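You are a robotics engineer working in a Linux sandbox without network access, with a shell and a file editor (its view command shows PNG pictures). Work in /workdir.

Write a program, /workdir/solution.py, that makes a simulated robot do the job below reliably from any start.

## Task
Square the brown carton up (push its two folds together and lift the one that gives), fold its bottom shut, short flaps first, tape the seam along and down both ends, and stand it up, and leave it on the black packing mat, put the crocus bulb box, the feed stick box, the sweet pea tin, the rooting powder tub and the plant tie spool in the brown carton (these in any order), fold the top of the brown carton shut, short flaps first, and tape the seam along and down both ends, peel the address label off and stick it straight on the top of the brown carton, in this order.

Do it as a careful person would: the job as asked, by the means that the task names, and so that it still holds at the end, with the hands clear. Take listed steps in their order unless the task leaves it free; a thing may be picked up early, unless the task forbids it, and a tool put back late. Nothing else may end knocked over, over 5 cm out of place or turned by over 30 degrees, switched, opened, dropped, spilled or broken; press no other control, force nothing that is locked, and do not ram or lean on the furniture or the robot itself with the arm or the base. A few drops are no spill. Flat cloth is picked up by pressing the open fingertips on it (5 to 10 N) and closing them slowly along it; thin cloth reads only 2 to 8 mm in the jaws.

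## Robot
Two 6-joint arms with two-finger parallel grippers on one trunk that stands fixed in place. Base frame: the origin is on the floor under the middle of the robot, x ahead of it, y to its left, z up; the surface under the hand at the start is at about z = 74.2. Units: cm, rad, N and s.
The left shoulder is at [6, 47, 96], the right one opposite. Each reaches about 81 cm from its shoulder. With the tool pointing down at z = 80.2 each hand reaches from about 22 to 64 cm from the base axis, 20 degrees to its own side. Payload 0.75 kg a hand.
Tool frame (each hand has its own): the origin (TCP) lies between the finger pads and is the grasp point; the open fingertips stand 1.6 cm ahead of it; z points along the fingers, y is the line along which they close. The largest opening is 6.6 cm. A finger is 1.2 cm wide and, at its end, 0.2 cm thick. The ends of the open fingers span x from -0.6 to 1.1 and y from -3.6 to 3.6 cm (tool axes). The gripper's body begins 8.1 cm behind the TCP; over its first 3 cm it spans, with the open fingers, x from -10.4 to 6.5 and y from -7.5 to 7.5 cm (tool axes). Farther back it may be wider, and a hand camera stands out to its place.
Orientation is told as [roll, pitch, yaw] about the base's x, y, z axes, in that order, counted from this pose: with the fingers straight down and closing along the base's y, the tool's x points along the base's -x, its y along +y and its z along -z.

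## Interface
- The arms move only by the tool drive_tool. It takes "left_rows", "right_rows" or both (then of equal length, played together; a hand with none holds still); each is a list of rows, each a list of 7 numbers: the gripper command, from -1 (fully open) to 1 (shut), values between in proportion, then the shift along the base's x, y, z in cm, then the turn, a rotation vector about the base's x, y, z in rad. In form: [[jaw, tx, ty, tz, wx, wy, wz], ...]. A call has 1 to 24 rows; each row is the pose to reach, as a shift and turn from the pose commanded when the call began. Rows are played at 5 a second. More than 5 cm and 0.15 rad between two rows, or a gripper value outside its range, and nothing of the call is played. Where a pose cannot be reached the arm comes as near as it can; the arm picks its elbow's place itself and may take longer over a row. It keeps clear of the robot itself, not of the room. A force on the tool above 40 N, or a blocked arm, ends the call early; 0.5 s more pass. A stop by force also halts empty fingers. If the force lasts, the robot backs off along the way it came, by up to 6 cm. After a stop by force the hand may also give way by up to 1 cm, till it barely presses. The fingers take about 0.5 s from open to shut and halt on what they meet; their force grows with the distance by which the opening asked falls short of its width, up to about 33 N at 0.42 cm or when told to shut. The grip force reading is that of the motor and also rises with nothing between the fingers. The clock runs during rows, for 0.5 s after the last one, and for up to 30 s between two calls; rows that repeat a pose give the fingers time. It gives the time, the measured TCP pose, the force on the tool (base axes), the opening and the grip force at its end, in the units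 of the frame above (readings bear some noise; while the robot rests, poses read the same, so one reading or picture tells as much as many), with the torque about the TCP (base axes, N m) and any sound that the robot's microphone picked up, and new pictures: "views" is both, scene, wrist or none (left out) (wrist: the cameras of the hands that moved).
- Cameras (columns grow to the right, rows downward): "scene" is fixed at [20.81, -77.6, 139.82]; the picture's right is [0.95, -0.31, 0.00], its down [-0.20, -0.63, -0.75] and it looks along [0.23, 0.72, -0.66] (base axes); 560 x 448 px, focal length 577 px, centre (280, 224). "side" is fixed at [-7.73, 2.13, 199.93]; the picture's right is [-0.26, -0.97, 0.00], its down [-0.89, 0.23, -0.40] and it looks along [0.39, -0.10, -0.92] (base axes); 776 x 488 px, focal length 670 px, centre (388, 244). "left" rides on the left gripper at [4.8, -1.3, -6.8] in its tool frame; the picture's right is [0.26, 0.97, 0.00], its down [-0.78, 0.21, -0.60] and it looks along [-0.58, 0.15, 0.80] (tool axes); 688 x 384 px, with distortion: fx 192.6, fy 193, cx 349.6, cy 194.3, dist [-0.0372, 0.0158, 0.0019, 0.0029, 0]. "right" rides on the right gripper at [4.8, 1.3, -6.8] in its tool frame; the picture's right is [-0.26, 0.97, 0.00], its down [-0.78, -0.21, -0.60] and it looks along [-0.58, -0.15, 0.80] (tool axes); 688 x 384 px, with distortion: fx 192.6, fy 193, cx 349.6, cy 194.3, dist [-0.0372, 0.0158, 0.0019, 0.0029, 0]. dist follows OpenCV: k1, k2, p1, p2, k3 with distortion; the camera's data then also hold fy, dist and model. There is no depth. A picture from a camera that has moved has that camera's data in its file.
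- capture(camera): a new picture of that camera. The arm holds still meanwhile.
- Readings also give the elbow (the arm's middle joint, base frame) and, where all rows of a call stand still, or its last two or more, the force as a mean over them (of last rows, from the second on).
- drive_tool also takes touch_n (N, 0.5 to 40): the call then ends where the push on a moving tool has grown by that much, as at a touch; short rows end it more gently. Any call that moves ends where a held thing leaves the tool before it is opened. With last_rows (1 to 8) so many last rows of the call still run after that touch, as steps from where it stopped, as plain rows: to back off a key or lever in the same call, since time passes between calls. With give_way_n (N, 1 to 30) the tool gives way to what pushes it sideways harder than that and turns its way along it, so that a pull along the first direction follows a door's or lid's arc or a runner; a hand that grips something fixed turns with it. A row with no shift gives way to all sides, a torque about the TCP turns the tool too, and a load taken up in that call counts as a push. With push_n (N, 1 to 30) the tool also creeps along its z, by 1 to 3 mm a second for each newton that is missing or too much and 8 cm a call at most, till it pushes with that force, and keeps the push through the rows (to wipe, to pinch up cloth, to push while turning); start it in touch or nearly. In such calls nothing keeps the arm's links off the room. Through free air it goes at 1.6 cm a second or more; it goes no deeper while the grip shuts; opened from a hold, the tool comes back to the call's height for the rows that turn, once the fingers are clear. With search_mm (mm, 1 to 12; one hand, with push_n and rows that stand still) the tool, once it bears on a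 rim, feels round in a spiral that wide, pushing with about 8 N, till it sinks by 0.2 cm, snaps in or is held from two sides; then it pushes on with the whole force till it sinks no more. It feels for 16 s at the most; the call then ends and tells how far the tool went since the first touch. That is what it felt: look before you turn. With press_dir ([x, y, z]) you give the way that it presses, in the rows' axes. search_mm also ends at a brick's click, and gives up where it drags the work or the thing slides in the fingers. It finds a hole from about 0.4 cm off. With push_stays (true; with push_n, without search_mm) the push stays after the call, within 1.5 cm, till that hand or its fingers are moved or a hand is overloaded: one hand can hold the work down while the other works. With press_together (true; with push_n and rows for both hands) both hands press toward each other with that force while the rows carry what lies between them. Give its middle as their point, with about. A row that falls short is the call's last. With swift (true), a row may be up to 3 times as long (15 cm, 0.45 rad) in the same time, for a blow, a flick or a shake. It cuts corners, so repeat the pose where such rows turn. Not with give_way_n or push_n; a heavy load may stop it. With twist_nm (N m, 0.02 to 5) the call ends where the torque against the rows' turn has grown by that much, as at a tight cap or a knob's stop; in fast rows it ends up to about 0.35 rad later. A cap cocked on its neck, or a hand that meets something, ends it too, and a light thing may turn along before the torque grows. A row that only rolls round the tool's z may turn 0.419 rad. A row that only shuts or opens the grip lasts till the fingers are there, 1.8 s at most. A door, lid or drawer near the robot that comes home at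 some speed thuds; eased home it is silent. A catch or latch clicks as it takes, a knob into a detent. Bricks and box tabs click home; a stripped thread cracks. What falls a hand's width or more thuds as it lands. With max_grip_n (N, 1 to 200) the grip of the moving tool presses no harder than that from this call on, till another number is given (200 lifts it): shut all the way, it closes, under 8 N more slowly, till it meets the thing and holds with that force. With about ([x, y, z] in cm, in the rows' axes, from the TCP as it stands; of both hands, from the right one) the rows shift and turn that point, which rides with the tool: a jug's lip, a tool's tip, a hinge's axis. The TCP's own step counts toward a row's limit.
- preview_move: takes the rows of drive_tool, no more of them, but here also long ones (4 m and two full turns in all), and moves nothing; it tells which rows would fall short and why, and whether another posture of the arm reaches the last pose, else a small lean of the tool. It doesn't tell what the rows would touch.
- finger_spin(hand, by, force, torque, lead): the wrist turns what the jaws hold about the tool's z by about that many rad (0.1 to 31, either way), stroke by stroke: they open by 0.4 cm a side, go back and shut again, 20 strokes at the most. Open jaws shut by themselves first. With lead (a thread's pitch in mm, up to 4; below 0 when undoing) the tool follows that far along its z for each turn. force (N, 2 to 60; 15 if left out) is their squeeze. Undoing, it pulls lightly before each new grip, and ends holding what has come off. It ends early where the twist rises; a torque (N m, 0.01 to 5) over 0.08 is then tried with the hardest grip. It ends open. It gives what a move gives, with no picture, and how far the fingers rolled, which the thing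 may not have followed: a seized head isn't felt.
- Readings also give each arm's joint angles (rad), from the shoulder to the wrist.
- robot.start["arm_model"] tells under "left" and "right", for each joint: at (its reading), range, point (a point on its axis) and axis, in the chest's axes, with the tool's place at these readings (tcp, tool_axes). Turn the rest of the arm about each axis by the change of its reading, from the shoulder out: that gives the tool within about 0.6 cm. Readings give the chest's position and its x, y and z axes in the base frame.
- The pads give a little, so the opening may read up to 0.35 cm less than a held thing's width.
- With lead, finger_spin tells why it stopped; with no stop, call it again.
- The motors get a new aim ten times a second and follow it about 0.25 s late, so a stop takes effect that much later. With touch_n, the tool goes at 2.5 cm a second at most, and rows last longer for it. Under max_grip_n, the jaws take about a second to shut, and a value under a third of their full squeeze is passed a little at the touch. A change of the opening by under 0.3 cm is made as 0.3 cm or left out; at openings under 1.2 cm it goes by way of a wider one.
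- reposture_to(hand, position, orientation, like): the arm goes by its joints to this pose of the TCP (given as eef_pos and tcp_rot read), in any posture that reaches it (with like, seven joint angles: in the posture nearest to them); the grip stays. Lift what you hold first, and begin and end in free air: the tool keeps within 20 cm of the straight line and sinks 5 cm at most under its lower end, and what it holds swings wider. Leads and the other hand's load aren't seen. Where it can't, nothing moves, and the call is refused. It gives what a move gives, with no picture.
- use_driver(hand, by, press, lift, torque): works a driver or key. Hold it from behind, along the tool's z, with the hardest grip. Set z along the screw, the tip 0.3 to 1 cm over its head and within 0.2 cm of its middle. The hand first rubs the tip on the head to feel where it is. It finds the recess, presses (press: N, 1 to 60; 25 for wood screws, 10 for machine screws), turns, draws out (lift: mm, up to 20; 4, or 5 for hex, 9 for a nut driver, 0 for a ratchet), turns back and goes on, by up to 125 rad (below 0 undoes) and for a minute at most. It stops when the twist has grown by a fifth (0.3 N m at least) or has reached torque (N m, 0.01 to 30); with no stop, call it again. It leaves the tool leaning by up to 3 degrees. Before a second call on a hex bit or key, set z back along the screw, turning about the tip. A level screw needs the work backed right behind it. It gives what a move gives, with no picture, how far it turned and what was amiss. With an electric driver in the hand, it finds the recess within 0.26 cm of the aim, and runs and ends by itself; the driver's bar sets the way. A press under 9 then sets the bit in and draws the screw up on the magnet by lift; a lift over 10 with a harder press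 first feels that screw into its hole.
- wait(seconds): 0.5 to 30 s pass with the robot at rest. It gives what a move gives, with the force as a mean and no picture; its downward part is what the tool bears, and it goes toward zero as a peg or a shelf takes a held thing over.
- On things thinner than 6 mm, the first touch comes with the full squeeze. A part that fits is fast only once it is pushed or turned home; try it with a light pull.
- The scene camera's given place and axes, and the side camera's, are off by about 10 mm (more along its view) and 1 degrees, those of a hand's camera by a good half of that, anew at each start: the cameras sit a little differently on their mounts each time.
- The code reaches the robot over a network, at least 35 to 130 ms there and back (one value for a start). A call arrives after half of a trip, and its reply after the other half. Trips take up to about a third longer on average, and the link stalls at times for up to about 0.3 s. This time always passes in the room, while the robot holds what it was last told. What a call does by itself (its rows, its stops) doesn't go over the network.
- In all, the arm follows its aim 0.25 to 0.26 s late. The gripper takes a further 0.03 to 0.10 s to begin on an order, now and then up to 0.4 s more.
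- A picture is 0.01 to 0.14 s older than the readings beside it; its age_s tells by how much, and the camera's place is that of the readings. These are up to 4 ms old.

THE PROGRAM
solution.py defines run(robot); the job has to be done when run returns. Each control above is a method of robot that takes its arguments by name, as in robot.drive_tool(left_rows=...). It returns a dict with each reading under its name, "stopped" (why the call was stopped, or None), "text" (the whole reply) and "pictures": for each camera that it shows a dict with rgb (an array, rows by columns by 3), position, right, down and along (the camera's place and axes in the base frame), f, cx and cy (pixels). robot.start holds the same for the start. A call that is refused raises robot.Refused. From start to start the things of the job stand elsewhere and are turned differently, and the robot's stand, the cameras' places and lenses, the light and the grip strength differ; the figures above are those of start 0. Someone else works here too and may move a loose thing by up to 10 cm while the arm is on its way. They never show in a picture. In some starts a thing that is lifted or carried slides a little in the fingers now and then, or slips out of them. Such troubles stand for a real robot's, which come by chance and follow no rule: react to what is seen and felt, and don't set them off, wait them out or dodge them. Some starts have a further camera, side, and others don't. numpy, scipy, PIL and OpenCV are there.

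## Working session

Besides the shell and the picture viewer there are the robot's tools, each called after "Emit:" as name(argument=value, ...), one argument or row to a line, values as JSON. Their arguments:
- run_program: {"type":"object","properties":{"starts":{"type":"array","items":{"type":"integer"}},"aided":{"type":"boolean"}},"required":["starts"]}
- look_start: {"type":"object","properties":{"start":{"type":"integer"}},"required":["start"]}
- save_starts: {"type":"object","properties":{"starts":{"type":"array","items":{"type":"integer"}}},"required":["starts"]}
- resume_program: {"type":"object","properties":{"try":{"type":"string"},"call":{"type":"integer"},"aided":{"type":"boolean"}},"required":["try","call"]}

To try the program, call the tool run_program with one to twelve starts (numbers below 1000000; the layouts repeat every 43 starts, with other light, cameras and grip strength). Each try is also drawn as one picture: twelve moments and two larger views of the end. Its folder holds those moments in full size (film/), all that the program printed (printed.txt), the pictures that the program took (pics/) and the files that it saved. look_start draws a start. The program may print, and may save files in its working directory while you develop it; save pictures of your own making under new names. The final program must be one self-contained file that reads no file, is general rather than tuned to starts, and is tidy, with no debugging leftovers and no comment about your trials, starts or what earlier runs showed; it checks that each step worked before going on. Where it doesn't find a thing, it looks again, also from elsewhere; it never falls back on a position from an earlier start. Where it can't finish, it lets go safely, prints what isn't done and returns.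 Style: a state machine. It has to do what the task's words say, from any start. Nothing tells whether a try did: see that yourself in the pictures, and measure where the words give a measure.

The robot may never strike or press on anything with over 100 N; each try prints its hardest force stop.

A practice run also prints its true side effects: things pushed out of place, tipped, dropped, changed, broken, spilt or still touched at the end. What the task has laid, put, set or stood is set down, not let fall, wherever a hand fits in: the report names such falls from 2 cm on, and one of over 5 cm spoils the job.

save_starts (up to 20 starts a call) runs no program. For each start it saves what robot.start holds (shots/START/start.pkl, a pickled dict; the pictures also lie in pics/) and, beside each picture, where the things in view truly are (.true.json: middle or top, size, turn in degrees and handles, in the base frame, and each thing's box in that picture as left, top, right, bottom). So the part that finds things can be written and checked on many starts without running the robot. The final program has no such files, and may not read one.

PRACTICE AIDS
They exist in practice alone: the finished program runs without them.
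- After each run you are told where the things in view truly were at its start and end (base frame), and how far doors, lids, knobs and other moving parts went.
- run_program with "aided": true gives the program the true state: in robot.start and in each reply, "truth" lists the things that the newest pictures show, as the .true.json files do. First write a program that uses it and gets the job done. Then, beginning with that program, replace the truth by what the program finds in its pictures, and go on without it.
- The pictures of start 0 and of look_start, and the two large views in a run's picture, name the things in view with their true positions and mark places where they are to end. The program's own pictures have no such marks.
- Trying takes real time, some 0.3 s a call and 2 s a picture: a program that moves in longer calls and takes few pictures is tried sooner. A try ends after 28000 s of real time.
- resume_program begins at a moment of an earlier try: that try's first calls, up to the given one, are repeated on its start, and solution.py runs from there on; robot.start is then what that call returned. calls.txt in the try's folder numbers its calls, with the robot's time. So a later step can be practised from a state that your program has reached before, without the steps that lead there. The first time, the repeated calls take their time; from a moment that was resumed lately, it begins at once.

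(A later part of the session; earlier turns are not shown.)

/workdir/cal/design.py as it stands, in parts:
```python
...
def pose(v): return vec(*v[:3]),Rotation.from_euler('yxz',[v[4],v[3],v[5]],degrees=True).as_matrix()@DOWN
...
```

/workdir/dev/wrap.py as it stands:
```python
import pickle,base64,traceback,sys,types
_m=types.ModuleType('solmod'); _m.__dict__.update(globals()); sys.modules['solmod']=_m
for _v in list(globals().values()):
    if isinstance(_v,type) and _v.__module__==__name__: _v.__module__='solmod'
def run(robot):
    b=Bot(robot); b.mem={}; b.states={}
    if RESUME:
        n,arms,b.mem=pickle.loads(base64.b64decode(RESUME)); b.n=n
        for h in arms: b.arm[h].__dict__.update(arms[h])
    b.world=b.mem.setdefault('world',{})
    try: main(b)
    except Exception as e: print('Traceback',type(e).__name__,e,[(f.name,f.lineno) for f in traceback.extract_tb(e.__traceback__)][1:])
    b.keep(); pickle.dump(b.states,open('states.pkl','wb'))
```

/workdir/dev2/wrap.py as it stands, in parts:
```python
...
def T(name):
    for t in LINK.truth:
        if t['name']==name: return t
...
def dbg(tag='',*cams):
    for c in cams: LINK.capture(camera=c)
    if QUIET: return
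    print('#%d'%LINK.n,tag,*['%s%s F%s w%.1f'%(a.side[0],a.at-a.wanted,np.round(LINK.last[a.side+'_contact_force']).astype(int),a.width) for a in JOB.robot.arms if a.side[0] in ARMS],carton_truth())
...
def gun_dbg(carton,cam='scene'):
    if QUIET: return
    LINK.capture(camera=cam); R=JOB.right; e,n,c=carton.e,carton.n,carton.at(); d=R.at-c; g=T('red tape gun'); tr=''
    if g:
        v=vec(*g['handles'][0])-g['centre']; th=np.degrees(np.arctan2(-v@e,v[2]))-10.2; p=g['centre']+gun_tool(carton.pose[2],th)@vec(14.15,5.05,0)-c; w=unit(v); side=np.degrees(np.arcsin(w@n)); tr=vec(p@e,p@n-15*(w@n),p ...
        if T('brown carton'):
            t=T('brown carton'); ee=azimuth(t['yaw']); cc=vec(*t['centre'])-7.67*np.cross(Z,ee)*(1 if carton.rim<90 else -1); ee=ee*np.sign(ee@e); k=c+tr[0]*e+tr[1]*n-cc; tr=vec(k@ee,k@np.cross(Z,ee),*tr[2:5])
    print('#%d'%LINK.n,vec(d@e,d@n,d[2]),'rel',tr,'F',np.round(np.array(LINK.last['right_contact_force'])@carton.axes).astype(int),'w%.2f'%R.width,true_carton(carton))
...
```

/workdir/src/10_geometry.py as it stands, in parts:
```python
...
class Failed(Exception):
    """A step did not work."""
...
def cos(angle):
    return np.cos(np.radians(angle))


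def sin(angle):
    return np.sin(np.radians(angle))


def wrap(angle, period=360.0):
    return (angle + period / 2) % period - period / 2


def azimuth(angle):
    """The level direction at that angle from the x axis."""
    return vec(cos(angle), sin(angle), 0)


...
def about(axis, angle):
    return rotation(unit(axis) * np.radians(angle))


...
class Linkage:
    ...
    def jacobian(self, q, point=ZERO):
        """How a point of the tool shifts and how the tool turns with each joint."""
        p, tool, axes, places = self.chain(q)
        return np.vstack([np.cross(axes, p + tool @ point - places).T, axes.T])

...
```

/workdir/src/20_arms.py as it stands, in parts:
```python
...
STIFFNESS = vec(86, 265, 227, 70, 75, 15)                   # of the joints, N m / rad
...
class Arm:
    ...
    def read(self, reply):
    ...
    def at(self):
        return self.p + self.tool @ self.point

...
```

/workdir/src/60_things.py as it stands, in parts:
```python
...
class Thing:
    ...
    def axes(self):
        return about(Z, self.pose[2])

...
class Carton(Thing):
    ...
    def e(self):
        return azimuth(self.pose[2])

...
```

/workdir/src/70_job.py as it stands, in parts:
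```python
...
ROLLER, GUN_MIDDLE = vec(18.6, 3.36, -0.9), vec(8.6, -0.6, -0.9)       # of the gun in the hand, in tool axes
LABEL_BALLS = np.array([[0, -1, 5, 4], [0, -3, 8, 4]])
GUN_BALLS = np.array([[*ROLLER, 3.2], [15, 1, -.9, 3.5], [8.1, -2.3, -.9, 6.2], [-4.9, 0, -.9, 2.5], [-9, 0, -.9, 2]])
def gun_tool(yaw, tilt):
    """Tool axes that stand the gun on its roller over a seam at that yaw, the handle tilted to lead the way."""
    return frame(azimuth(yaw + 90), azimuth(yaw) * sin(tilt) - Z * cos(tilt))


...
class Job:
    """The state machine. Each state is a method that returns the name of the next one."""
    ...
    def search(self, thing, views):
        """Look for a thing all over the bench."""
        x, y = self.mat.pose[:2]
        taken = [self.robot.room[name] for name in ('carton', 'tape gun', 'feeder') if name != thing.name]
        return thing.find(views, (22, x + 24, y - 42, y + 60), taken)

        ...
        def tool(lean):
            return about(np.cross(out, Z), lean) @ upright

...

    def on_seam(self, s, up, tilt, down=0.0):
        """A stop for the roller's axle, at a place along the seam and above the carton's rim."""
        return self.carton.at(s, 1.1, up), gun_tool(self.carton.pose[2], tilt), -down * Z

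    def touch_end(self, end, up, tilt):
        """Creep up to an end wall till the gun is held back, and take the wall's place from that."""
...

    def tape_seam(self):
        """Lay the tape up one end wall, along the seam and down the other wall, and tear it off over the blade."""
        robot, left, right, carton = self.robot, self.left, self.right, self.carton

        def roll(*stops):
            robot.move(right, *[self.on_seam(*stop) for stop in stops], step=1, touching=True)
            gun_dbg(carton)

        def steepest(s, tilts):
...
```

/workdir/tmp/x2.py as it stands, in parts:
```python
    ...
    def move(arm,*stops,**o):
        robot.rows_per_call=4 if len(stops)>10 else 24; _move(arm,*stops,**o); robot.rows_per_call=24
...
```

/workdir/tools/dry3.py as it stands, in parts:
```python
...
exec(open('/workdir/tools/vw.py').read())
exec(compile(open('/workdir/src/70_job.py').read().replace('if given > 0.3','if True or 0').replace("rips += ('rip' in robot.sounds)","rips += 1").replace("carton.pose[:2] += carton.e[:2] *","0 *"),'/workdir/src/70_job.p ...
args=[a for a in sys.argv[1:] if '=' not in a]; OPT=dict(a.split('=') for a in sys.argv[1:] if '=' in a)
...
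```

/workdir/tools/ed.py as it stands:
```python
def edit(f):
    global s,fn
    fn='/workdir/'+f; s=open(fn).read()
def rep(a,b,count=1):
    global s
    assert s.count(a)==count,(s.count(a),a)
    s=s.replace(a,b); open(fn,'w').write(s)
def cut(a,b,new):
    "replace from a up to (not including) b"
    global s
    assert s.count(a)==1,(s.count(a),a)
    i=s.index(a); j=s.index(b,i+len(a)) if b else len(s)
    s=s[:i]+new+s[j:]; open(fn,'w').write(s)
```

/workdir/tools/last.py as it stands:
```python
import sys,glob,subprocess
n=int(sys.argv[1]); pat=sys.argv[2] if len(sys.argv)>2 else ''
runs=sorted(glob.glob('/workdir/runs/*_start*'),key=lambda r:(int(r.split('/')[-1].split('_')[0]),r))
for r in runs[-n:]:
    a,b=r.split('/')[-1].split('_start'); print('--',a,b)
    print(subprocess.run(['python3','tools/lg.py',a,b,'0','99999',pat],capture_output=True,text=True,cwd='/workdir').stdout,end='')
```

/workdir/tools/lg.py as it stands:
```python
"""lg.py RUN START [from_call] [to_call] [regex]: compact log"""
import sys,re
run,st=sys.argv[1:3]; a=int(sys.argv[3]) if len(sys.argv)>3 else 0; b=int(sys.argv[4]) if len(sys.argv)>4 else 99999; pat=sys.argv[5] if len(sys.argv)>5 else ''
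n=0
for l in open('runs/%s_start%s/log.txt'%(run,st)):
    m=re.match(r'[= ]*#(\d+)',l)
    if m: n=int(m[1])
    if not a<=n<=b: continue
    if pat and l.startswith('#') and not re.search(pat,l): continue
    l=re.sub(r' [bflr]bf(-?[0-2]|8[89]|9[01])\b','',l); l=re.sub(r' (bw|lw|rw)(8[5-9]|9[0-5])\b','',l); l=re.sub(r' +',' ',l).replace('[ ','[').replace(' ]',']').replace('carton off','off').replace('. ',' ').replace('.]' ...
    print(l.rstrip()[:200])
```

```bash
cd /workdir; cat > tmp/g1.py <<'EOF'
import glob,re,numpy as np
np.set_printoptions(suppress=True,precision=1,linewidth=200)
for r in sorted(glob.glob('runs/1[0-4]*_start*')):
    try: L=open(r+'/log.txt').read().splitlines()
    except: continue
    rows=[]
    for l in L:
        m=re.search(r'true \[([^\]]*)\].*w(\d\.\d+)',l)
        if m:
            v=np.array(m[1].split(),float)
            if len(v)==7: rows.append([*v,float(m[2])])
    if not rows: continue
    R=np.array(rows); o=''
    for a,b in((-35,-8),(-8,12),(50,75)):
        k=R[(R[:,3]>=a)&(R[:,3]<b)][:4]
        if len(k): m=k.mean(0); o+=' | th%.0f side%.1f yaw%.0f tilt%.1f w%.2f'%(m[3],m[4],m[5],m[6],m[7])
    print(r[5:],o)
EOF
python3 tmp/g1.py | tail -32; grep -n "class TapeGun" -A28 src/60_things.py
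```

```text
124_start81 
125_start81  | th11 side0.7 yaw-51 tilt87.5 w2.05
126_start81  | th-9 side-2.3 yaw130 tilt92.2 w2.07 | th-5 side0.2 yaw147 tilt89.0 w2.08 | th54 side4.5 yaw-48 tilt87.5 w2.17
127_start81  | th-9 side-2.1 yaw129 tilt92.2 w2.06 | th-5 side-2.4 yaw120 tilt92.0 w2.11 | th57 side1.2 yaw-44 tilt88.2 w2.02
128_start81  | th-9 side-5.5 yaw107 tilt96.0 w2.05 | th-7 side-12.2 yaw82 tilt102.2 w2.01
129_start81  | th-21 side-2.5 yaw134 tilt93.2 w2.08
130_start81  | th-31 side-1.8 yaw136 tilt94.0 w2.08 | th-5 side0.7 yaw152 tilt89.0 w2.08 | th63 side0.9 yaw-44 tilt84.0 w2.10
131_start81  | th-29 side-2.9 yaw133 tilt94.2 w2.10 | th-7 side0.6 yaw144 tilt89.0 w2.08 | th55 side1.8 yaw-45 tilt86.2 w2.14
132_start81  | th-28 side-4.3 yaw131 tilt95.0 w2.08 | th-6 side0.7 yaw148 tilt89.0 w2.11 | th57 side5.9 yaw-50 tilt86.5 w2.23
133_start81  | th-28 side-2.9 yaw134 tilt94.5 w2.07 | th64 side-7.6 yaw-33 tilt99.0 w1.95
134_start81  | th-27 side-2.6 yaw134 tilt94.2 w2.08 | th-6 side0.2 yaw147 tilt89.0 w2.11 | th62 side2.0 yaw-45 tilt85.0 w2.09
135_start81  | th-27 side-3.2 yaw134 tilt94.2 w2.08 | th-6 side0.6 yaw146 tilt89.0 w2.11 | th68 side5.3 yaw-48 tilt85.5 w2.07
143_start37  | th-8 side-1.9 yaw133 tilt91.8 w2.08 | th-6 side-0.8 yaw144 tilt90.0 w2.08 | th64 side0.7 yaw-43 tilt86.0 w2.08
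146_start44  | th-29 side-1.4 yaw134 tilt93.0 w2.06
147_start48  | th-29 side-1.2 yaw133 tilt93.0 w2.10
148_start54  | th-29 side-1.7 yaw137 tilt93.2 w2.06
91:class TapeGun(Thing):
92-    """The gun as it lies on its side. Its origin is the roller and its handle points along -x."""
93-
94-    HUB = vec(-10.3, 6.35, 0)
95-
96-    def __init__(self):
97-        red = np.concatenate([block((-29.2, -16.3), (2.55, 4.55), (1.5, 4.45)), drum(3.6, (5.3, 5.5), 12) + self.HUB])
98-        super().__init__('tape gun', (31, 5.6, 5.6), [(dict(red=1), red)], period=360, middle=(-14, 2), least=0.5)
99-        self.least_area = 35
100-
101-    def solid(self):
102-        hub = vec(*self.pose[:2], self.centre[2]) + self.axes @ self.HUB
103-        return Solids([super().solid(), Solid(hub, (11.2, 11.2, 5.6), round=True)])
104-
105-
106-def packing_mat():
107-    mat = Thing('mat', (30, 44, 0.2), [(dict(dark=1, card=0.3), block((-15, 15), (-22, 22), (0, 0.2))[5:])], least=0.2)
108-    mat.slack = (0.5,)
109-    return mat
110-
111-
112-def address_label():
113-    faces = block((-5.7, 5.7), (-3.8, 3.8), (0, 7.5))[5:]
114-    return Thing('label', (11.4, 7.6, 7.5), [(dict(pale=1, dark=-0.6), faces)])
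115-
116-
117-def flat_carton():
118-    """Its x runs from the bottom flaps to the top flaps; its two folds lie at the ends of y."""
119-    faces = np.concatenate([block((-12.55, 12.55), (-18.2, 18.2), (0.2, 1.1)), block((-5, 5), (-18.6, 18.6), (0.2, 1.1))])
```

```bash
cd /workdir; python3 - <<'EOF'
import json,glob,numpy as np
V=[]
for f in sorted(glob.glob('shots/*/pics/*scene*.true.json')+glob.glob('shots/*/pics/*side*.true.json'))[:60]:
    d=json.load(open(f)); d=d if isinstance(d,list) else d.get('things',d)
    for t in d:
        if t['name']=='red tape gun':
            a=np.radians(t['yaw']); v=np.array(t['handles'][0])-t['centre']; V.append([v[0]*np.cos(a)+v[1]*np.sin(a),-v[0]*np.sin(a)+v[1]*np.cos(a),v[2],t['centre'][2],t['tilt']]); last=t
print(last,np.mean(V,0),np.std(V,0),len(V))
EOF
grep -n "def frame" -A6 src/10_geometry.py
```

```text
83:def frame(z, x):
84-    """Axes whose z is given and whose x is as near to the given one as it can be."""
85-    z = unit(z)
86-    x = unit(x - z * (x @ z))
87-    return np.column_stack([x, np.cross(z, x), z])
88-
89-Traceback (most recent call last):
  File "<stdin>", line 8, in <module>
NameError: name 'last' is not defined. Did you mean: 'list'?
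```

```bash
cd /workdir; ls shots | head -50 | tr '\n' ' '; ls shots/$(ls shots | head -1) shots/$(ls shots | head -1)/pics; grep -l "tape gun" shots/*/pics/*.true.json | head -3; grep -l "tape gun" runs/144_start4*/pics/*.json | head -3;  python3 -c "
import json,glob
for f in glob.glob('shots/*/pics/*.true.json'):
    d=json.load(open(f))
    if 'tape gun' in str(d): print(f,type(d)); print([t for t in (d if isinstance(d,list) else d[list(d)[0]]) if 'gun' in str(t)]); break
"
```

```text
0 1 10 11 12 13 14 15 16 17 18 19 2 20 21 22 23 24 26 27 28 29 3 30 31 32 33 34 35 36 37 38 39 4 5 6 7 8 9 shots/0:
pics
start.pkl

shots/0/pics:
000_left.json
000_left.png
000_left.true.json
000_right.json
000_right.png
000_right.true.json
000_scene.json
000_scene.png
000_scene.true.json
000_side.json
000_side.png
000_side.true.json
```

```bash
cd /workdir; cat > tmp/e.py <<'EOF'
exec(open('tools/ed.py').read()); edit('src/70_job.py')
rep("azimuth(yaw) * sin(tilt) - Z * cos(tilt))\n","azimuth(yaw) * sin(tilt) - Z * cos(tilt)) @ about(X, GUN_ROLL)\n")
rep("LABEL_BALLS =","GUN_ROLL = 5.5                          # by which the handle stays turned in the fingers\nLABEL_BALLS =")
edit('dev2/wrap.py')
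rep("""        if T('brown carton'):
            t=T('brown carton'); ee""","""        open('gun.txt','a').write(repr((LINK.n,g,T('brown carton'),R.p.tolist(),R.tool.tolist(),carton.pose.tolist(),carton.rim))+'\\n')
        if T('brown carton'):
            t=T('brown carton'); ee""")
rep("gun_tool(carton.pose[2],th)@vec","gun_tool(carton.pose[2],th)@about(X,-GUN_ROLL)@vec")
EOF
python3 tmp/e.py; ./mk -r 144 seal FIRST=x_seal tmp/look.py
```

```text
144_start119 130; 144_start43 185; 144_start44 110; 144_start46 197; 144_start48 157; 144_start50 173; 144_start52 109; 144_start53 129; 144_start54 108; 144_start56 113; 144_start58 124; 144_start90 161; 
```

Emit:
resume_program(
  try="144_start44",
  call=110,
  aided=true,
)

```text
start 44: the program ran to its end; ended at 315 s after 98 calls; force stops 0; side effects: sw gun is still touched; picture: runs/154_start44/film.png
truly, at the start (base frame, cm): brown carton middle [43.5, -4.5, 74.4], turned -90.0 degrees; black packing mat top [43.5, -12.0, 74.2], turned 90.0 degrees; crocus bulb box middle [33.4, 26.6, 76.0], turned -2.0 degrees; brown carton inside top [39.0, -4.5, 82.0], turned -90.0 degrees; feed stick box middle [45.0, 17.5, 75.2], turned -87.0 degrees; sweet pea tin middle [54.8, 19.4, 75.1], turned -78.0 degrees; rooting powder tub middle [63.9, 13.9, 76.0], turned 16.0 degrees; plant tie spool middle [47.3, 27.4, 76.0], turned 109.0 degrees; address label middle [66.5, -22.0, 81.5], turned -90.0 degrees; brown carton back bottom flap middle [34.6, -19.5, 75.3], turned to 0.0 degrees (shut 90.0, open 0.0); brown carton front bottom flap middle [34.6, -4.5, 74.4], turned to 0.0 degrees (shut 90.0, open 0.0); brown carton back wall middle [43.5, -19.5, 75.3], turned to 178.0 degrees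 (shut 90.0, open 0.0); brown carton left bottom flap middle [35.0, -1.0, 75.0], turned to 0.0 degrees (shut 90.0, open 0.0); brown carton left wall middle [43.5, -1.0, 75.0], turned to 2.0 degrees (shut 90.0, open 0.0); brown carton back top flap middle [52.4, -19.5, 75.3], turned to 0.0 degrees (shut 90.0, open 0.0); brown carton front top flap middle [52.4, -4.5, 74.4], turned to 0.0 degrees (shut 90.0, open 0.0)
truly, at the end (base frame, cm): brown carton middle [44.4, -4.7, 86.8], turned 137.0 degrees; black packing mat top [43.5, -12.0, 74.2], turned 90.0 degrees; crocus bulb box middle [33.4, 26.6, 76.0], turned -2.0 degrees; brown carton inside top [39.1, -10.2, 91.3], turned 137.0 degrees; feed stick box middle [45.0, 17.5, 75.2], turned -87.0 degrees; sweet pea tin middle [54.8, 19.4, 75.1], turned -78.0 degrees; rooting powder tub middle [63.9, 13.9, 76.0], turned 16.0 degrees; plant tie spool middle [47.3, 27.4, 76.0], turned 109.0 degrees; address label middle [66.5, -22.0, 81.5], turned -90.0 degrees; red tape gun middle [61.3, -29.9, 113.2], turned 124.0 degrees; brown carton right wall middle [30.8, -2.5, 86.8], turned to 88.6 degrees (shut 90.0, open 0.0); brown carton right bottom flap middle [33.6, -5.1, 91.3], turned to 93.9 degrees (shut 90.0, open 0.0); brown carton front bottom flap middle [42.3, -6.9, 94.2], turned to 53.3 degrees (shut 90.0, open 0.0); brown carton right top flap middle [30.9, -2.4, 78.4], turned to -0.0 degrees (shut 90.0, open 0.0); brown carton back bottom flap middle [35.7, -13.4, 94.2], turned to 53.3 degrees (shut 90.0, open 0.0); brown carton back wall middle [33.6, -15.6, 86.8], turned to 91.4 degrees (shut 90.0, open 0.0)
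truly, parts that move: brown carton back bottom flap turns from 90 (shut) to 0 (open) degrees: 0 at the start, -1.4 to 90.4 on the way, 53.3 at the end; brown carton front bottom flap turns from 90 (shut) to 0 (open) degrees: 0 at the start, 0 to 90.4 on the way, 53.3 at the end; brown carton back wall turns from 90 (shut) to 0 (open) degrees: 178 at the start, 91.4 to 178 on the way, 91.4 at the end; brown carton left bottom flap turns from 90 (shut) to 0 (open) degrees: 0 at the start, 0 to 94.8 on the way, 94.7 at the end; brown carton left wall turns from 90 (shut) to 0 (open) degrees: 2 at the start, 2 to 87.7 on the way, 87.5 at the end; brown carton back top flap turns from 90 (shut) to 0 (open) degrees: 0 at the start, 0 to 0 on the way, 0 at the end; brown carton front top flap turns from 90 (shut) to 0 (open) degrees: 0 at the start, 0 to 0.8 on the way, 0.8 at the end; brown carton right bottom flap turns from 90 (shut) to 0 (open) degrees: 94 at the start, 93.9 to 94 on the way, 93.9 at the end
12:12:44 FAILED the tape does not stick to an end wall
 end #208 t315 real 87
```

```bash
cd /workdir; python3 tools/last.py 1 'rel|lags'; head -2 runs/154*/gun.txt
```

```text
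-- 154 44
== #110 t198 r0 x_seal
#lags 11.65 [-2 -2 -3 -2 -2 -2 -2 -1 2 4]
#149 [12.1 0.9 -3.9] rel [12.3 0.5 -4.6 -28.9 -0.5] F [8 6 -8] w2.08 off [-0.1 -0.1 1.8]
#151 [12.3 0.8 -3.9] rel [12.3 0.5 -4.6 -28.9 -0.5] F [7 6 -8] w2.08 off [0.2 -0.1 1.8]
#153 [12.3 1 -3] rel [12.2 0.6 -3.7 -28.7 -0.5] F [2 1 -10] w2.08 off [0.2 -0.1 1.8]
#155 [12.3 1 -2] rel [12.2 0.6 -2.6 -28.9 -0.5] F [3 1 -9] w2.08 off [0.2 -0.1 1.8]
#157 [12.3 1 -1.1] rel [12.2 0.6 -1.8 -28.7 -0.5] F [3 1 -10] w2.08 off [0.2 -0.1 1.8]
#159 [12.3 1 -0.2] rel [12.3 0.8 -0.8 -28.5 -0.9] F [3 0 -11] w2.08 off [0.2 -0.1 1.8]
#lags 11.9 [-2 -2 -3 -2 -3 -3 -1 1 4]
#170 [12.3 1.1 -3.9] rel [12.3 -0.5 -4.7 -28.9 -0.5] F [7 5 -9] w2.08 off [0.2 1.1 1.8]
#172 [12.3 1 -3.9] rel [12.3 -0.6 -4.7 -28.7 -0.5] F [8 6 -8] w2.08 off [0.2 1.1 1.8]
#174 [12.3 1.1 -2.9] rel [12.2 -0.5 -3.6 -28.9 -0.5] F [2 -1 -10] w2.08 off [0.2 1.1 1.8]
#176 [12.3 0.9 -2.1] rel [12.3 -0.5 -2.8 -27.9 -0.5] F [3 1 -10] w2.08 off [0.2 1.1 1.8]
#178 [12.3 1 -1] rel [12.2 -0.4 -1.7 -28.5 -0.9] F [3 1 -9] w2.08 off [0.2 1.1 1.8]
#180 [12.3 1 -0.1] rel [12.3 -0.5 -0.8 -28.1 -0.5] F [3 1 -9] w2.08 off [0.2 1.1 1.8]
#lags 11.9 [-2 -3 -3 -2 -2 -2 -1 2 4]
#191 [12.3 0.9 -3.9] rel [12.4 1.7 -4.7 -28.9 -0.5] F [7 7 -8] w2.08 off [0.2 -1.3 1.8]
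#193 [12.3 0.9 -4] rel [12.4 1.7 -4.7 -28.9 -0.5] F [7 6 -7] w2.08 off [0.2 -1.3 1.8]
#195 [12.3 1.1 -3.1] rel [12.3 2.2 -3.8 -28.9 -1.4] F [2 0 -10] w2.08 off [0.2 -1.3 1.8]
#197 [12.3 1 -2.1] rel [12.3 1.8 -2.8 -28.7 -0.5] F [3 1 -10] w2.08 off [0.2 -1.3 1.8]
#199 [12.3 1.1 -1.1] rel [12.4 2.1 -1.8 -28.5 -0.9] F [2 1 -10] w2.08 off [0.2 -1.3 1.8]
#201 [12.3 1 -0.3] rel [12.4 2.1 -1.1 -28.3 -0.9] F [3 1 -10] w2.08 off [0.2 -1.3 1.8]
FAILED the tape does not stick to an end wall
end #208 t315 real 87
(149, {'name': 'red tape gun', 'centre': [56.4, -26.7, 97.2], 'size': [30.7, 12.5, 5.8], 'yaw': 134.0, 'tilt': 90, 'foot_top_z': [80.7, 113.6], 'handles': [[58.5, -28.9, 106.2]]}, {'name': 'brown carton', 'centre': [44.4, -5.0, 86.8], 'size': [22.0, 10.1, 0.4], 'yaw': 137.0, 'tilt': 90, 'foot_top_z': [81.8, 91.9]}, [57.7360203240105, -26.66691866242072, 102.26331817246475], [[-0.36336748013726683, -0.5337250166238768, 0.7636109487222762], [0.34972299840999904, 0.6815543680226924, 0.6427888205408588], [-0.8635148515004312, 0.5006208645861959, -0.06099878014482421]], [39.32620028600778, -10.56634812217675, -44.767718040436286, -2.2099152536078277, 90.0, 90.0, 90.0, 90.0], 91.8)
(151, {'name': 'red tape gun', 'centre': [56.4, -26.7, 97.2], 'size': [30.7, 12.5, 5.8], 'yaw': 134.0, 'tilt': 90, 'foot_top_z': [80.7, 113.6], 'handles': [[58.5, -28.9, 106.2]]}, {'name': 'brown carton', 'centre': [44.4, -5.0, 86.8], 'size': [22.0, 10.1, 0.4], 'yaw': 137.0, 'tilt': 90, 'foot_top_z': [81.8, 91.9]}, [57.72610225777949, -26.676980953243355, 102.26326317175172], [[-0.3633779514960846, -0.5337251962529244, 0.7636058402417348], [0.3497230662727575, 0.6815490671770538, 0.6427944041035738], [-0.8635104175881658, 0.5006278896694277, -0.06100389169426326]], [39.14634378398574, -10.387944046939719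, -44.767718040436286, -2.2099152536078277, 90.0, 90.0, 90.0, 90.0], 91.8)
```

```bash
cd /workdir; cat > tmp/x5.py <<'EOF'
def tape_end(self,end,heights,tilt):
    robot,right,left,carton=self.robot,self.right,self.left,self.carton
    J=right.true.jacobian(right.goal_q,right.point)[:3]; C=J@np.diag(1/STIFFNESS)@J.T/100; print('#compl',np.round(carton.axes.T@C@carton.axes*100))
    J=left.true.jacobian(left.goal_q,left.point)[:3]; C=J@np.diag(1/STIFFNESS)@J.T/100; print('#compl',np.round(carton.axes.T@C@carton.axes*100))
    self.touch_end(end,-2.5,tilt); robot.sounds=''
    for k in range(1,11):
        robot.move(left,(None,None,-22*Z+carton.e*k*1.2),touching=True)
        robot.move(right,self.on_seam(12.1-0.25*k,-2.5,tilt),touching=True)
        print('#lag',(right.at-right.wanted)@carton.e,(left.at-left.wanted)@carton.axes,np.array(LINK.last['left_contact_force'])@carton.axes)
        gun_dbg(carton); dbg()
        if 'rip' in robot.sounds: break
    raise Failed('stop')
Job.tape_end=tape_end
def x_ends(*a): pass
EOF
./mk -r 144 seal FIRST=x_seal tmp/look.py tmp/x5.py
```

```text
144_start119 130; 144_start43 185; 144_start44 110; 144_start46 197; 144_start48 157; 144_start50 173; 144_start52 109; 144_start53 129; 144_start54 108; 144_start56 113; 144_start58 124; 144_start90 161; 
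```

Emit:
resume_program(
  try="144_start44",
  call=110,
  aided=true,
)

```text
start 44: the program ran to its end; ended at 279 s after 61 calls; force stops 0; side effects: sw gun is still touched; picture: runs/155_start44/film.png
truly, at the start (base frame, cm): brown carton middle [43.5, -4.5, 74.4], turned -90.0 degrees; black packing mat top [43.5, -12.0, 74.2], turned 90.0 degrees; crocus bulb box middle [33.4, 26.6, 76.0], turned -2.0 degrees; brown carton inside top [39.0, -4.5, 82.0], turned -90.0 degrees; feed stick box middle [45.0, 17.5, 75.2], turned -87.0 degrees; sweet pea tin middle [54.8, 19.4, 75.1], turned -78.0 degrees; rooting powder tub middle [63.9, 13.9, 76.0], turned 16.0 degrees; plant tie spool middle [47.3, 27.4, 76.0], turned 109.0 degrees; address label middle [66.5, -22.0, 81.5], turned -90.0 degrees; brown carton back bottom flap middle [34.6, -19.5, 75.3], turned to 0.0 degrees (shut 90.0, open 0.0); brown carton front bottom flap middle [34.6, -4.5, 74.4], turned to 0.0 degrees (shut 90.0, open 0.0); brown carton back wall middle [43.5, -19.5, 75.3], turned to 178.0 degrees (shut 90.0, open 0.0); brown carton left bottom flap middle [35.0, -1.0, 75.0], turned to 0.0 degrees (shut 90.0, open 0.0); brown carton left wall middle [43.5, -1.0, 75.0], turned to 2.0 degrees (shut 90.0, open 0.0); brown carton back top flap middle [52.4, -19.5, 75.3], turned to 0.0 degrees (shut 90.0, open 0.0); brown carton front top flap middle [52.4, -4.5, 74.4], turned to 0.0 degrees (shut 90.0, open 0.0)
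truly, at the end (base frame, cm): brown carton middle [44.5, -4.8, 86.8], turned 137.0 degrees; black packing mat top [43.5, -12.0, 74.2], turned 90.0 degrees; crocus bulb box middle [33.4, 26.6, 76.0], turned -2.0 degrees; brown carton inside top [39.3, -10.5, 91.3], turned 137.0 degrees; feed stick box middle [45.0, 17.5, 75.2], turned -87.0 degrees; sweet pea tin middle [54.8, 19.4, 75.1], turned -78.0 degrees; rooting powder tub middle [63.9, 13.9, 76.0], turned 16.0 degrees; plant tie spool middle [47.3, 27.4, 76.0], turned 109.0 degrees; address label middle [66.5, -22.0, 81.5], turned -90.0 degrees; brown carton right bottom flap middle [33.6, -5.4, 91.3], turned to 93.9 degrees (shut 90.0, open 0.0); red tape gun middle [60.5, -30.5, 112.7], turned 105.0 degrees; brown carton back bottom flap middle [35.7, -13.4, 94.2], turned to 53.3 degrees (shut 90.0, open 0.0); brown carton front bottom flap middle [42.5, -7.1, 94.2], turned to 53.3 degrees (shut 90.0, open 0.0); brown carton right wall middle [30.9, -2.7, 86.8], turned to 87.4 degrees (shut 90.0, open 0.0); brown carton back wall middle [33.7, -15.7, 86.8], turned to 92.6 degrees (shut 90.0, open 0.0); brown carton left bottom flap middle [44.6, -15.1, 91.2], turned to 94.7 degrees (shut 90.0, open 0.0)
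truly, parts that move: brown carton back bottom flap turns from 90 (shut) to 0 (open) degrees: 0 at the start, -1.4 to 90.5 on the way, 53.3 at the end; brown carton front bottom flap turns from 90 (shut) to 0 (open) degrees: 0 at the start, 0 to 90.4 on the way, 53.3 at the end; brown carton back wall turns from 90 (shut) to 0 (open) degrees: 178 at the start, 92.3 to 178 on the way, 92.6 at the end; brown carton left bottom flap turns from 90 (shut) to 0 (open) degrees: 0 at the start, 0 to 94.8 on the way, 94.7 at the end; brown carton left wall turns from 90 (shut) to 0 (open) degrees: 2 at the start, 2 to 87.7 on the way, 87.5 at the end; brown carton back top flap turns from 90 (shut) to 0 (open) degrees: 0 at the start, 0 to 0 on the way, 0 at the end; brown carton front top flap turns from 90 (shut) to 0 (open) degrees: 0 at the start, 0 to 0.8 on the way, 0.8 at the end; brown carton right bottom flap turns from 90 (shut) to 0 (open) degrees: 94 at the start, 93.9 to 94 on the way, 93.9 at the end
12:14:53  [-7.  9. 11.]
  [-9. 11. 30.]]
  [ 9. 46. -4.]
  [ 7. -4. 23.]]
 FAILED stop
 end #171 t279 real 59
```

```bash
cd /workdir; grep -A2 compl runs/155*/log.txt; python3 tools/last.py 1 'rel|lag|heard'; grep "lbf" runs/155*/log.txt | tail -3
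```

```text
#compl [[47. -7. -9.]
 [-7.  9. 11.]
 [-9. 11. 30.]]
#compl [[ 8.  9.  7.]
 [ 9. 46. -4.]
 [ 7. -4. 23.]]
-- 155 44
== #110 t198 r0 x_seal
 [-7 9 11]
 [-9 11 30]]
 [9 46 -4]
 [7 -4 23]]
#lags 11.65 [-1 -1 -1 0 -1 0 0 1 3 6]
#148 [12.3 0.9 -3.1] rel [12.5 1.5 -4 -28.5 -3.4] F [8 6 -8] w2.04 off [-0.1 -0.2 1.9]
#lag 0.6075725336160116 [-0.2 -0.1 0.2] [-0.6 -0.2 22.6]
#151 [12.5 0.9 -3.1] rel [12.4 1.3 -4 -28.9 -3] F [8 6 -8] w2.04 off [0.1 -0.2 1.9]
#lag 0.8489928065643018 [-0.2 0 0.2] [0.1 -0.5 21]
#154 [12.4 0.9 -3.2] rel [12.4 1.3 -4 -28.9 -3] F [7 7 -8] w2.04 off [0.1 -0.2 1.9]
#lag 1.0579246755198488 [-0.1 0.2 0.2] [1.6 -1.5 23.3]
#157 [12.4 0.9 -3.1] rel [12.4 1.3 -3.9 -28.5 -3.4] F [9 6 -8] w2.04 off [0.1 -0.2 1.9]
#lag 1.2513066149907086 [0 0.4 0.2] [-2.3 -0.1 21.6]
#160 [12.4 0.8 -3.1] rel [12.2 1.4 -3.9 -28.9 -3.9] F [10 6 -7] w2.04 off [0.1 -0.2 1.9]
#lag 1.4226162179435562 [0 0.4 0.2] [-1.5 0.1 23.4]
#163 [12.3 0.8 -3.1] rel [12.3 1.3 -3.9 -28.1 -3.9] F [9 6 -8] w2.04 off [0.1 -0.2 1.9]
 #165 heard rip
#lag 1.7070846368461543 [0.1 0.6 0.2] [-4.2 0.6 21.2]
#166 [12.3 0.8 -3.2] rel [12.4 1.4 -4.1 -27.5 -4.3] F [10 6 -6] w2.04 off [0.1 -0.2 1.9]
FAILED stop
 #167 heard rip
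 #170 heard snap
end #171 t279 real 59
#160  l[0.2 0.3 0.2] F[-2  2 22] w6.6 r[ 0.7 -1.1 -0.6] F[11 -3 -7] w2.0 _[44.4 -5.1 86.8] y137 t90 bbf90 bw92 fbf90 lbf94 rbf93 rw87
#163  l[0.3 0.3 0.2] F[-1  1 23] w6.6 r[ 0.8 -1.2 -0.6] F[11 -2 -8] w2.0 _[44.4 -5.1 86.8] y137 t90 bbf90 bw92 fbf90 lbf94 rbf93 rw87
#166  l[0.5 0.4 0.2] F[-3  3 21] w6.6 r[ 1.  -1.4 -0.7] F[11 -3 -6] w2.0 _[44.4 -5.1 86.8] y137 t90 bbf90 bw92 fbf90 lbf94 rbf93 rw87
```

```bash
cd /workdir; cat > tmp/e.py <<'EOF'
exec(open('tools/ed.py').read()); edit('src/70_job.py')
cut('    def on_seam(self', '    def tape_seam(self', '''    def on_seam(self, s, up, tilt, down=0.0, inward=0.0):
        """A stop for the roller's axle, at a place along the seam and above the carton's rim."""
        carton = self.carton
        return carton.at(s, 0.5, up), gun_tool(carton.pose[2], tilt), -down * Z - inward * np.sign(s) * carton.e

    def touch_end(self, end, up, tilt):
        """Creep up to an end wall till the gun is held back, and take the wall's place from that."""
        robot, right, carton = self.robot, self.right, self.carton
        robot.move(right, *[self.on_seam(end * s, up, tilt) for s in (15, 14.2)], step=0.5, touching=True)
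        lags = []
        for s in np.arange(13.9, 10.4, -0.25):
            robot.move(right, self.on_seam(end * s, up, tilt), touching=True)
            lags.append(end * (right.at - right.wanted) @ carton.e)
            if lags[-1] > np.median(lags) + 0.4:
                break
        print('#lags', s, np.round(np.array(lags) * 10).astype(int))
        gun_dbg(carton)
        carton.pose[:2] += carton.e[:2] * end * (s + lags[-1] - np.median(lags) - 12.5)

    def tape_end(self, end, heights, tilt):
        """Roll the tape onto an end wall, no harder than it needs, for a hard push twists the gun in the fingers."""
        robot, right, carton = self.robot, self.right, self.carton
        for force in (4.4, 5.5, 6.5):
            self.touch_end(end, heights[0], tilt)
            robot.sounds = ''
            robot.move(right, *[self.on_seam(end * 12.5, heights[0], tilt, 0, share * force) for share in (0.5, 0.8, 1)], touching=True)
            gun_dbg(carton)
            robot.move(right, self.on_seam(end * 12.5, heights[1], tilt, 0, force), step=0.4, touching=True)
            gun_dbg(carton)
            robot.move(right, self.on_seam(end * 12.5, heights[1], tilt), touching=True)
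            if 'rip' in robot.sounds:
                return
        raise Failed('the tape does not stick to an end wall')

''')
EOF
python3 tmp/e.py; ./mk -r 144 seal FIRST=x_seal tmp/look.py
```

```text
144_start119 130; 144_start43 185; 144_start44 110; 144_start46 197; 144_start48 157; 144_start50 173; 144_start52 109; 144_start53 129; 144_start54 108; 144_start56 113; 144_start58 124; 144_start90 161; 
```

Emit:
resume_program(
  try="144_start44",
  call=110,
  aided=true,
)

```text
start 44: the program ran to its end; ended at 328 s after 76 calls; force stops 0; side effects: sw gun is still touched; picture: runs/156_start44/film.png
truly, at the start (base frame, cm): brown carton middle [43.5, -4.5, 74.4], turned -90.0 degrees; black packing mat top [43.5, -12.0, 74.2], turned 90.0 degrees; crocus bulb box middle [33.4, 26.6, 76.0], turned -2.0 degrees; brown carton inside top [39.0, -4.5, 82.0], turned -90.0 degrees; feed stick box middle [45.0, 17.5, 75.2], turned -87.0 degrees; sweet pea tin middle [54.8, 19.4, 75.1], turned -78.0 degrees; rooting powder tub middle [63.9, 13.9, 76.0], turned 16.0 degrees; plant tie spool middle [47.3, 27.4, 76.0], turned 109.0 degrees; address label middle [66.5, -22.0, 81.5], turned -90.0 degrees; brown carton back bottom flap middle [34.6, -19.5, 75.3], turned to 0.0 degrees (shut 90.0, open 0.0); brown carton front bottom flap middle [34.6, -4.5, 74.4], turned to 0.0 degrees (shut 90.0, open 0.0); brown carton back wall middle [43.5, -19.5, 75.3], turned to 178.0 degrees (shut 90.0, open 0.0); brown carton left bottom flap middle [35.0, -1.0, 75.0], turned to 0.0 degrees (shut 90.0, open 0.0); brown carton left wall middle [43.5, -1.0, 75.0], turned to 2.0 degrees (shut 90.0, open 0.0); brown carton back top flap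 middle [52.4, -19.5, 75.3], turned to 0.0 degrees (shut 90.0, open 0.0); brown carton front top flap middle [52.4, -4.5, 74.4], turned to 0.0 degrees (shut 90.0, open 0.0)
truly, at the end (base frame, cm): brown carton middle [44.6, -5.0, 86.8], turned 137.0 degrees; black packing mat top [43.5, -12.0, 74.2], turned 90.0 degrees; crocus bulb box middle [33.4, 26.6, 76.0], turned -2.0 degrees; brown carton inside top [39.3, -10.6, 91.3], turned 137.0 degrees; feed stick box middle [45.0, 17.5, 75.2], turned -87.0 degrees; sweet pea tin middle [54.8, 19.4, 75.1], turned -78.0 degrees; rooting powder tub middle [63.9, 13.9, 76.0], turned 16.0 degrees; plant tie spool middle [47.3, 27.4, 76.0], turned 109.0 degrees; address label middle [66.5, -22.0, 81.5], turned -90.0 degrees; red tape gun middle [59.6, -30.9, 112.3], turned 142.0 degrees; brown carton right wall middle [30.9, -2.7, 86.8], turned to 87.5 degrees (shut 90.0, open 0.0); brown carton right bottom flap middle [33.6, -5.4, 91.3], turned to 93.9 degrees (shut 90.0, open 0.0); brown carton right top flap middle [31.0, -2.7, 78.4], turned to -0.0 degrees (shut 90.0, open 0.0); brown carton front bottom flap middle [42.0, -7.8, 91.9], turned to 90.4 degrees (shut 90.0, open 0.0); brown carton back bottom flap middle [36.2, -12.9, 91.9], turned to 90.2 degrees (shut 90.0, open 0.0); brown carton back wall middle [33.6, -15.7, 86.8], turned to 92.5 degrees (shut 90.0, open 0.0)
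truly, parts that move: brown carton back bottom flap turns from 90 (shut) to 0 (open) degrees: 0 at the start, -1.4 to 90.4 on the way, 90.2 at the end; brown carton front bottom flap turns from 90 (shut) to 0 (open) degrees: 0 at the start, 0 to 90.4 on the way, 90.4 at the end; brown carton back wall turns from 90 (shut) to 0 (open) degrees: 178 at the start, 92.3 to 178 on the way, 92.5 at the end; brown carton left bottom flap turns from 90 (shut) to 0 (open) degrees: 0 at the start, 0 to 94.8 on the way, 94.7 at the end; brown carton left wall turns from 90 (shut) to 0 (open) degrees: 2 at the start, 2 to 87.7 on the way, 87.5 at the end; brown carton back top flap turns from 90 (shut) to 0 (open) degrees: 0 at the start, 0 to 0 on the way, 0 at the end; brown carton front top flap turns from 90 (shut) to 0 (open) degrees: 0 at the start, 0 to 2.2 on the way, 1.5 at the end; brown carton right bottom flap turns from 90 (shut) to 0 (open) degrees: 94 at the start, 93.9 to 94 on the way, 93.9 at the end
12:17:06 end #186 t328 real 93
```

Emit:
resume_program(
  try="144_start54",
  call=108,
  aided=true,
)

```text
start 54: the program ran to its end; ended at 307 s after 81 calls; force stops 0; side effects: sw gun is still touched; picture: runs/157_start54/film.png
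truly, at the start (base frame, cm): brown carton middle [33.7, -2.2, 74.4], turned -74.0 degrees; black packing mat top [38.5, -7.0, 74.2], turned 90.0 degrees; crocus bulb box middle [32.8, 30.0, 76.0], turned 114.0 degrees; brown carton inside top [29.4, -3.4, 82.0], turned -74.0 degrees; feed stick box middle [41.5, 19.4, 75.2], turned 166.0 degrees; sweet pea tin middle [56.0, 31.2, 75.1], turned 73.0 degrees; rooting powder tub middle [57.5, 20.6, 76.0], turned -120.0 degrees; plant tie spool middle [56.3, 9.5, 76.0], turned 111.0 degrees; address label middle [64.1, -21.3, 81.5], turned -87.0 degrees; hanging planter middle [57.0, 41.0, 121.1], turned 90.0 degrees; brown carton back wall middle [37.7, -16.6, 75.3], turned to 178.0 degrees (shut 90.0, open 0.0); brown carton back bottom flap middle [29.1, -19.0, 75.3], turned to 0.0 degrees (shut 90.0, open 0.0); brown carton front bottom flap middle [25.1, -4.6, 74.4], turned to 0.0 degrees (shut 90.0, open 0.0); brown carton left wall middle [32.7, 1.2, 75.0], turned to 2.0 degrees (shut 90.0, open 0.0); brown carton back top flap middle [46.3, -14.2, 75.3], turned to 0.0 degrees (shut 90.0, open 0.0); brown carton left bottom flap middle [24.5, -1.1, 75.0], turned to 0.0 degrees (shut 90.0, open 0.0)
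truly, at the end (base frame, cm): brown carton middle [42.1, -6.4, 86.8], turned 138.0 degrees; crocus bulb box middle [32.8, 30.0, 76.0], turned 114.0 degrees; brown carton inside top [36.9, -12.1, 91.3], turned 138.0 degrees; feed stick box middle [41.5, 19.4, 75.2], turned 166.0 degrees; sweet pea tin middle [56.0, 31.2, 75.1], turned 73.0 degrees; rooting powder tub middle [57.5, 20.6, 76.0], turned -120.0 degrees; plant tie spool middle [56.3, 9.5, 76.0], turned 111.0 degrees; address label middle [64.1, -21.3, 81.5], turned -87.0 degrees; red tape gun middle [59.4, -31.3, 112.6], turned 99.0 degrees; brown carton right wall middle [28.4, -4.4, 86.8], turned to 87.4 degrees (shut 90.0, open 0.0); brown carton right bottom flap middle [31.1, -7.1, 91.2], turned to 95.1 degrees (shut 90.0, open 0.0); brown carton right top flap middle [28.4, -4.4, 78.4], turned to 0.0 degrees (shut 90.0, open 0.0); brown carton front bottom flap middle [40.0, -8.7, 94.2], turned to 53.3 degrees (shut 90.0, open 0.0); brown carton back bottom flap middle [33.4, -15.1, 94.2], turned to 53.3 degrees (shut 90.0, open 0.0); brown carton back wall middle [31.3, -17.4, 86.8], turned to 92.6 degrees (shut 90.0, open 0.0); brown carton left bottom flap middle [42.3, -16.7, 91.3], turned to 93.7 degrees (shut 90.0, open 0.0)
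truly, parts that move: brown carton back wall turns from 90 (shut) to 0 (open) degrees: 178 at the start, 92.5 to 178 on the way, 92.6 at the end; brown carton back bottom flap turns from 90 (shut) to 0 (open) degrees: 0 at the start, -0.9 to 90.5 on the way, 53.3 at the end; brown carton front bottom flap turns from 90 (shut) to 0 (open) degrees: 0 at the start, 0 to 90.4 on the way, 53.3 at the end; brown carton left wall turns from 90 (shut) to 0 (open) degrees: 2 at the start, 2 to 87.5 on the way, 87.5 at the end; brown carton back top flap turns from 90 (shut) to 0 (open) degrees: 0 at the start, 0 to 7.1 on the way, 7 at the end; brown carton left bottom flap turns from 90 (shut) to 0 (open) degrees: 0 at the start, 0 to 93.7 on the way, 93.7 at the end; brown carton right bottom flap turns from 90 (shut) to 0 (open) degrees: 95.2 at the start, 95.1 to 95.2 on the way, 95.1 at the end; brown carton right wall turns from 90 (shut) to 0 (open) degrees: 87.4 at the start, 87.4 to 87.5 on the way, 87.4 at the end
12:19:01 FAILED the tape does not stick to an end wall
 end #189 t307 real 79
```

```bash
cd /workdir; python3 tools/last.py 2 'rel|lag|heard'
```

```text
-- 156 44
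== #110 t198 r0 x_seal
#lags 11.65 [0 1 1 0 1 2 1 2 4 7]
#149 [12.3 0.3 -3.4] rel [12.3 -0.4 -4.1 -28.9 -0.4] F [7 6 -8] w2.06 off [0 -0.2 2]
#151 [12.5 0.5 -2.7] rel [12.2 0.1 -3.4 -29.9 -1.3] F [0 -5 -5] w2.06 off [0.3 -0.2 2]
 #152 heard rip
#153 [12.3 0.6 0.8] rel [12 0.2 0.2 -30.7 -1.3] F [3 0 -9] w2.06 off [0.3 -0.2 2]
 #155 heard rip
 #156 heard rip
#157 [3.6 0.4 1.9] rel [3.3 0.1 1.4 -4.3 -0] F [3 4 4] w2.04 off [0.3 -0.2 2]
 #160 heard rrrip
#161 [-9 0.6 1.9] rel [-9.1 0.7 1.4 24.4 -0] F [4 -4 4] w2.04 off [0.3 -0.2 2]
 #164 heard rip
#165 [-14.8 0.5 -0.6] rel [-14.7 0.5 -0.8 67 0.4] F [6 -5 -2] w2.04 off [0.2 0 2]
#lags 12.65 [-2 -2 -2 -2 0 2]
#173 [-12.9 0.3 -1.6] rel [-12.9 0.4 -2 67 0.4] F [-9 6 -8] w2.04 off [0.2 0 2]
#175 [-12.2 0.5 -0.9] rel [-12.9 0.5 -1.4 67.6 0.4] F [0 -3 -5] w2.04 off [0.8 0 2]
 #176 heard rip
#177 [-12.1 0.4 -3.5] rel [-12.8 0.4 -4.1 67 0.4] F [-3 1 0] w2.06 off [0.8 0 2]
 #178 heard rip
 #179 heard snap
end #186 t328 real 93
-- 157 54
== #108 t198 r0 x_seal
 #111 MOVED brown carton by [-0.7 -0.7 0 1 0] in seal>fold_long_flaps
#lags 11.9 [-1 0 -1 0 1 1 0 3 5]
#146 [12.4 0.4 -3.4] rel [12.2 2.1 -4.1 -28.7 -3.9] F [7 6 -7] w2.06 off [0.3 -1.1 0.1]
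#148 [12.4 0.5 -2.8] rel [12.4 2.3 -3.7 -29.1 -4.3] F [-1 -4 -5] w2.06 off [0.4 -1.1 0.1]
#150 [12.3 0.4 0.5] rel [12.4 2.4 -0.5 -28.9 -4.8] F [4 1 -11] w2.06 off [0.4 -1.1 0.1]
#lags 11.9 [-1 -2 -1 -2 -2 -1 0 2 5]
#162 [12.4 0.3 -3.5] rel [12.4 2.2 -4.6 -27.8 -4.7] F [8 6 -8] w2.06 off [0.5 -1 0.1]
#164 [12.2 0.4 -2.7] rel [12.4 2.5 -4 -28.2 -5.2] F [0 -4 -4] w2.10 off [0.5 -1 0.1]
#166 [12.1 0.4 0.6] rel [12.3 2.6 -0.6 -29.2 -5.2] F [5 0 -10] w2.10 off [0.5 -1 0.1]
#lags 12.15 [-2 -2 -2 -2 -3 -1 0 2]
#177 [12.4 0.2 -3.7] rel [12.4 2 -4.7 -28.3 -4.3] F [7 5 -7] w2.06 off [0.4 -0.9 0.1]
#179 [12.2 0.3 -2.9] rel [12.4 2.6 -4.1 -29 -6] F [3 -3 -4] w2.06 off [0.4 -0.9 0.1]
#181 [12 0.3 0.5] rel [12.3 2.4 -0.8 -29 -5.2] F [4 1 -12] w2.10 off [0.4 -0.9 0.1]
FAILED the tape does not stick to an end wall
end #189 t307 real 79
```

```bash
cd /workdir; for r in 149_start44 150_start48 151_start54 152_start44 153_start48 154_start44 155_start44 156_start44 157_start54; do echo $r; grep -E "see tape|^#[0-9]+ (gun|up) " runs/$r/log.txt | sed 's/l\[[^r]*w6.6//; s/_\[.*//' | cut -c1-120; done; ls runs/153_start48/pics | tail
```

```text
149_start44
#126 see tape gun [ 61.8 -45.    4.6] q1.8 moved 0.4 None
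#131 gun  r[-0.  0. -0.] F[ 3 -2  4] w2.1 
#134 up  r[-0.1 -0.2 -0.6] F[-1  0 -9] w2.1 
150_start48
#173 see tape gun [ 62.8 -44.7   2.7] q1.7 moved 0.2 None
#178 gun  r[ 0.2 -0.2 -0. ] F[-4  0  6] w2.1 
#181 up  r[-0.2 -0.1 -0.9] F[ 0  0 -9] w2.1 
151_start54
#124 see tape gun [ 61.2 -42.6   0.9] q1.7 moved 0.2 None
#129 gun  r[ 0.3  0.1 -0. ] F[-6 -2  5] w2.1 
#132 up  r[-0.3 -0.1 -0.8] F[ 0  1 -9] w2.1 
152_start44
#126 see tape gun [ 61.8 -45.1   4.6] q1.7 moved 0.4 None
#131 gun  r[ 0.1 -0.1  0.1] F[2 0 0] w2.1 
#134 up  r[-0.1 -0.1 -0.7] F[ 0 -1 -9] w2.1 
153_start48
#173 see tape gun [ 62.8 -44.7   2.7] q1.7 moved 0.2 None
#178 gun  r[ 0.3 -0.2 -0. ] F[-8  0  5] w2.1 
#181 up  r[-0.2 -0.3 -0.8] F[ 0  0 -9] w1.1 
154_start44
#126 see tape gun [ 61.8 -45.    4.6] q1.7 moved 0.4 None
#131 gun  r[ 0.1 -0.   0. ] F[2 0 4] w2.6 
#134 up  r[-0.1 -0.3 -0.6] F[ 0  0 -9] w2.1 
155_start44
#126 see tape gun [ 61.8 -45.    4.5] q1.7 moved 0.4 None
#131 gun  r[ 0. -0. -0.] F[5 0 2] w2.1 
#134 up  r[-0.1 -0.2 -0.6] F[ 0  0 -9] w2.0 
156_start44
#126 see tape gun [ 61.8 -45.    4.6] q1.8 moved 0.4 None
#131 gun  r[-0.1 -0.  -0.1] F[5 0 4] w2.1 
#134 up  r[-0.1 -0.3 -0.6] F[ 0  0 -9] w2.1 
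157_start54
#124 see tape gun [ 61.2 -42.5   1. ] q1.7 moved 0.2 None
#129 gun  r[-0.1 -0.1  0. ] F[3 1 0] w2.1 
#132 up  r[-0.4 -0.  -0.8] F[ 0 -1 -9] w2.1 
200_right.json
200_right.png
201_left.json
201_left.png
205_right.json
205_right.png
219_scene.json
219_scene.png
221_left.json
221_left.png
```

View /workdir/runs/156_start44/ends.png

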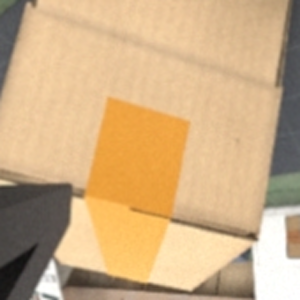

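```bash
cd /workdir; ls runs/153_start48/film; tail -16 runs/153_start48/calls.txt | cut -c1-200; python3 - <<'EOF'
import cv2,glob,numpy as np
fs=['runs/153_start48/pics/219_scene.png','runs/153_start48/pics/205_right.png']
ims=[cv2.imread(f) for f in fs]; ims=[cv2.resize(i,(int(i.shape[1]*448/i.shape[0]),448)) for i in ims]
cv2.imwrite('tmp/a.png',np.hstack(ims))
EOF
```

```text
00_273s.png
01_273s.png
02_288s.png
03_288s.png
04_299s.png
05_299s.png
06_315s.png
07_315s.png
08_331s.png
09_331s.png
10_333s.png
11_333s.png
173 308.1 s capture
174 309.8 s drive_tool
175 311.4 s drive_tool
176 312.3 s drive_tool
177 313.3 s drive_tool
178 315.0 s drive_tool
179 320.5 s drive_tool
180 323.0 s drive_tool
181 324.1 s drive_tool
182 326.3 s drive_tool
183 327.1 s drive_tool
184 328.6 s drive_tool
185 331.0 s drive_tool
186 331.2 s capture
187 333.2 s drive_tool
188 333.4 s capture
```

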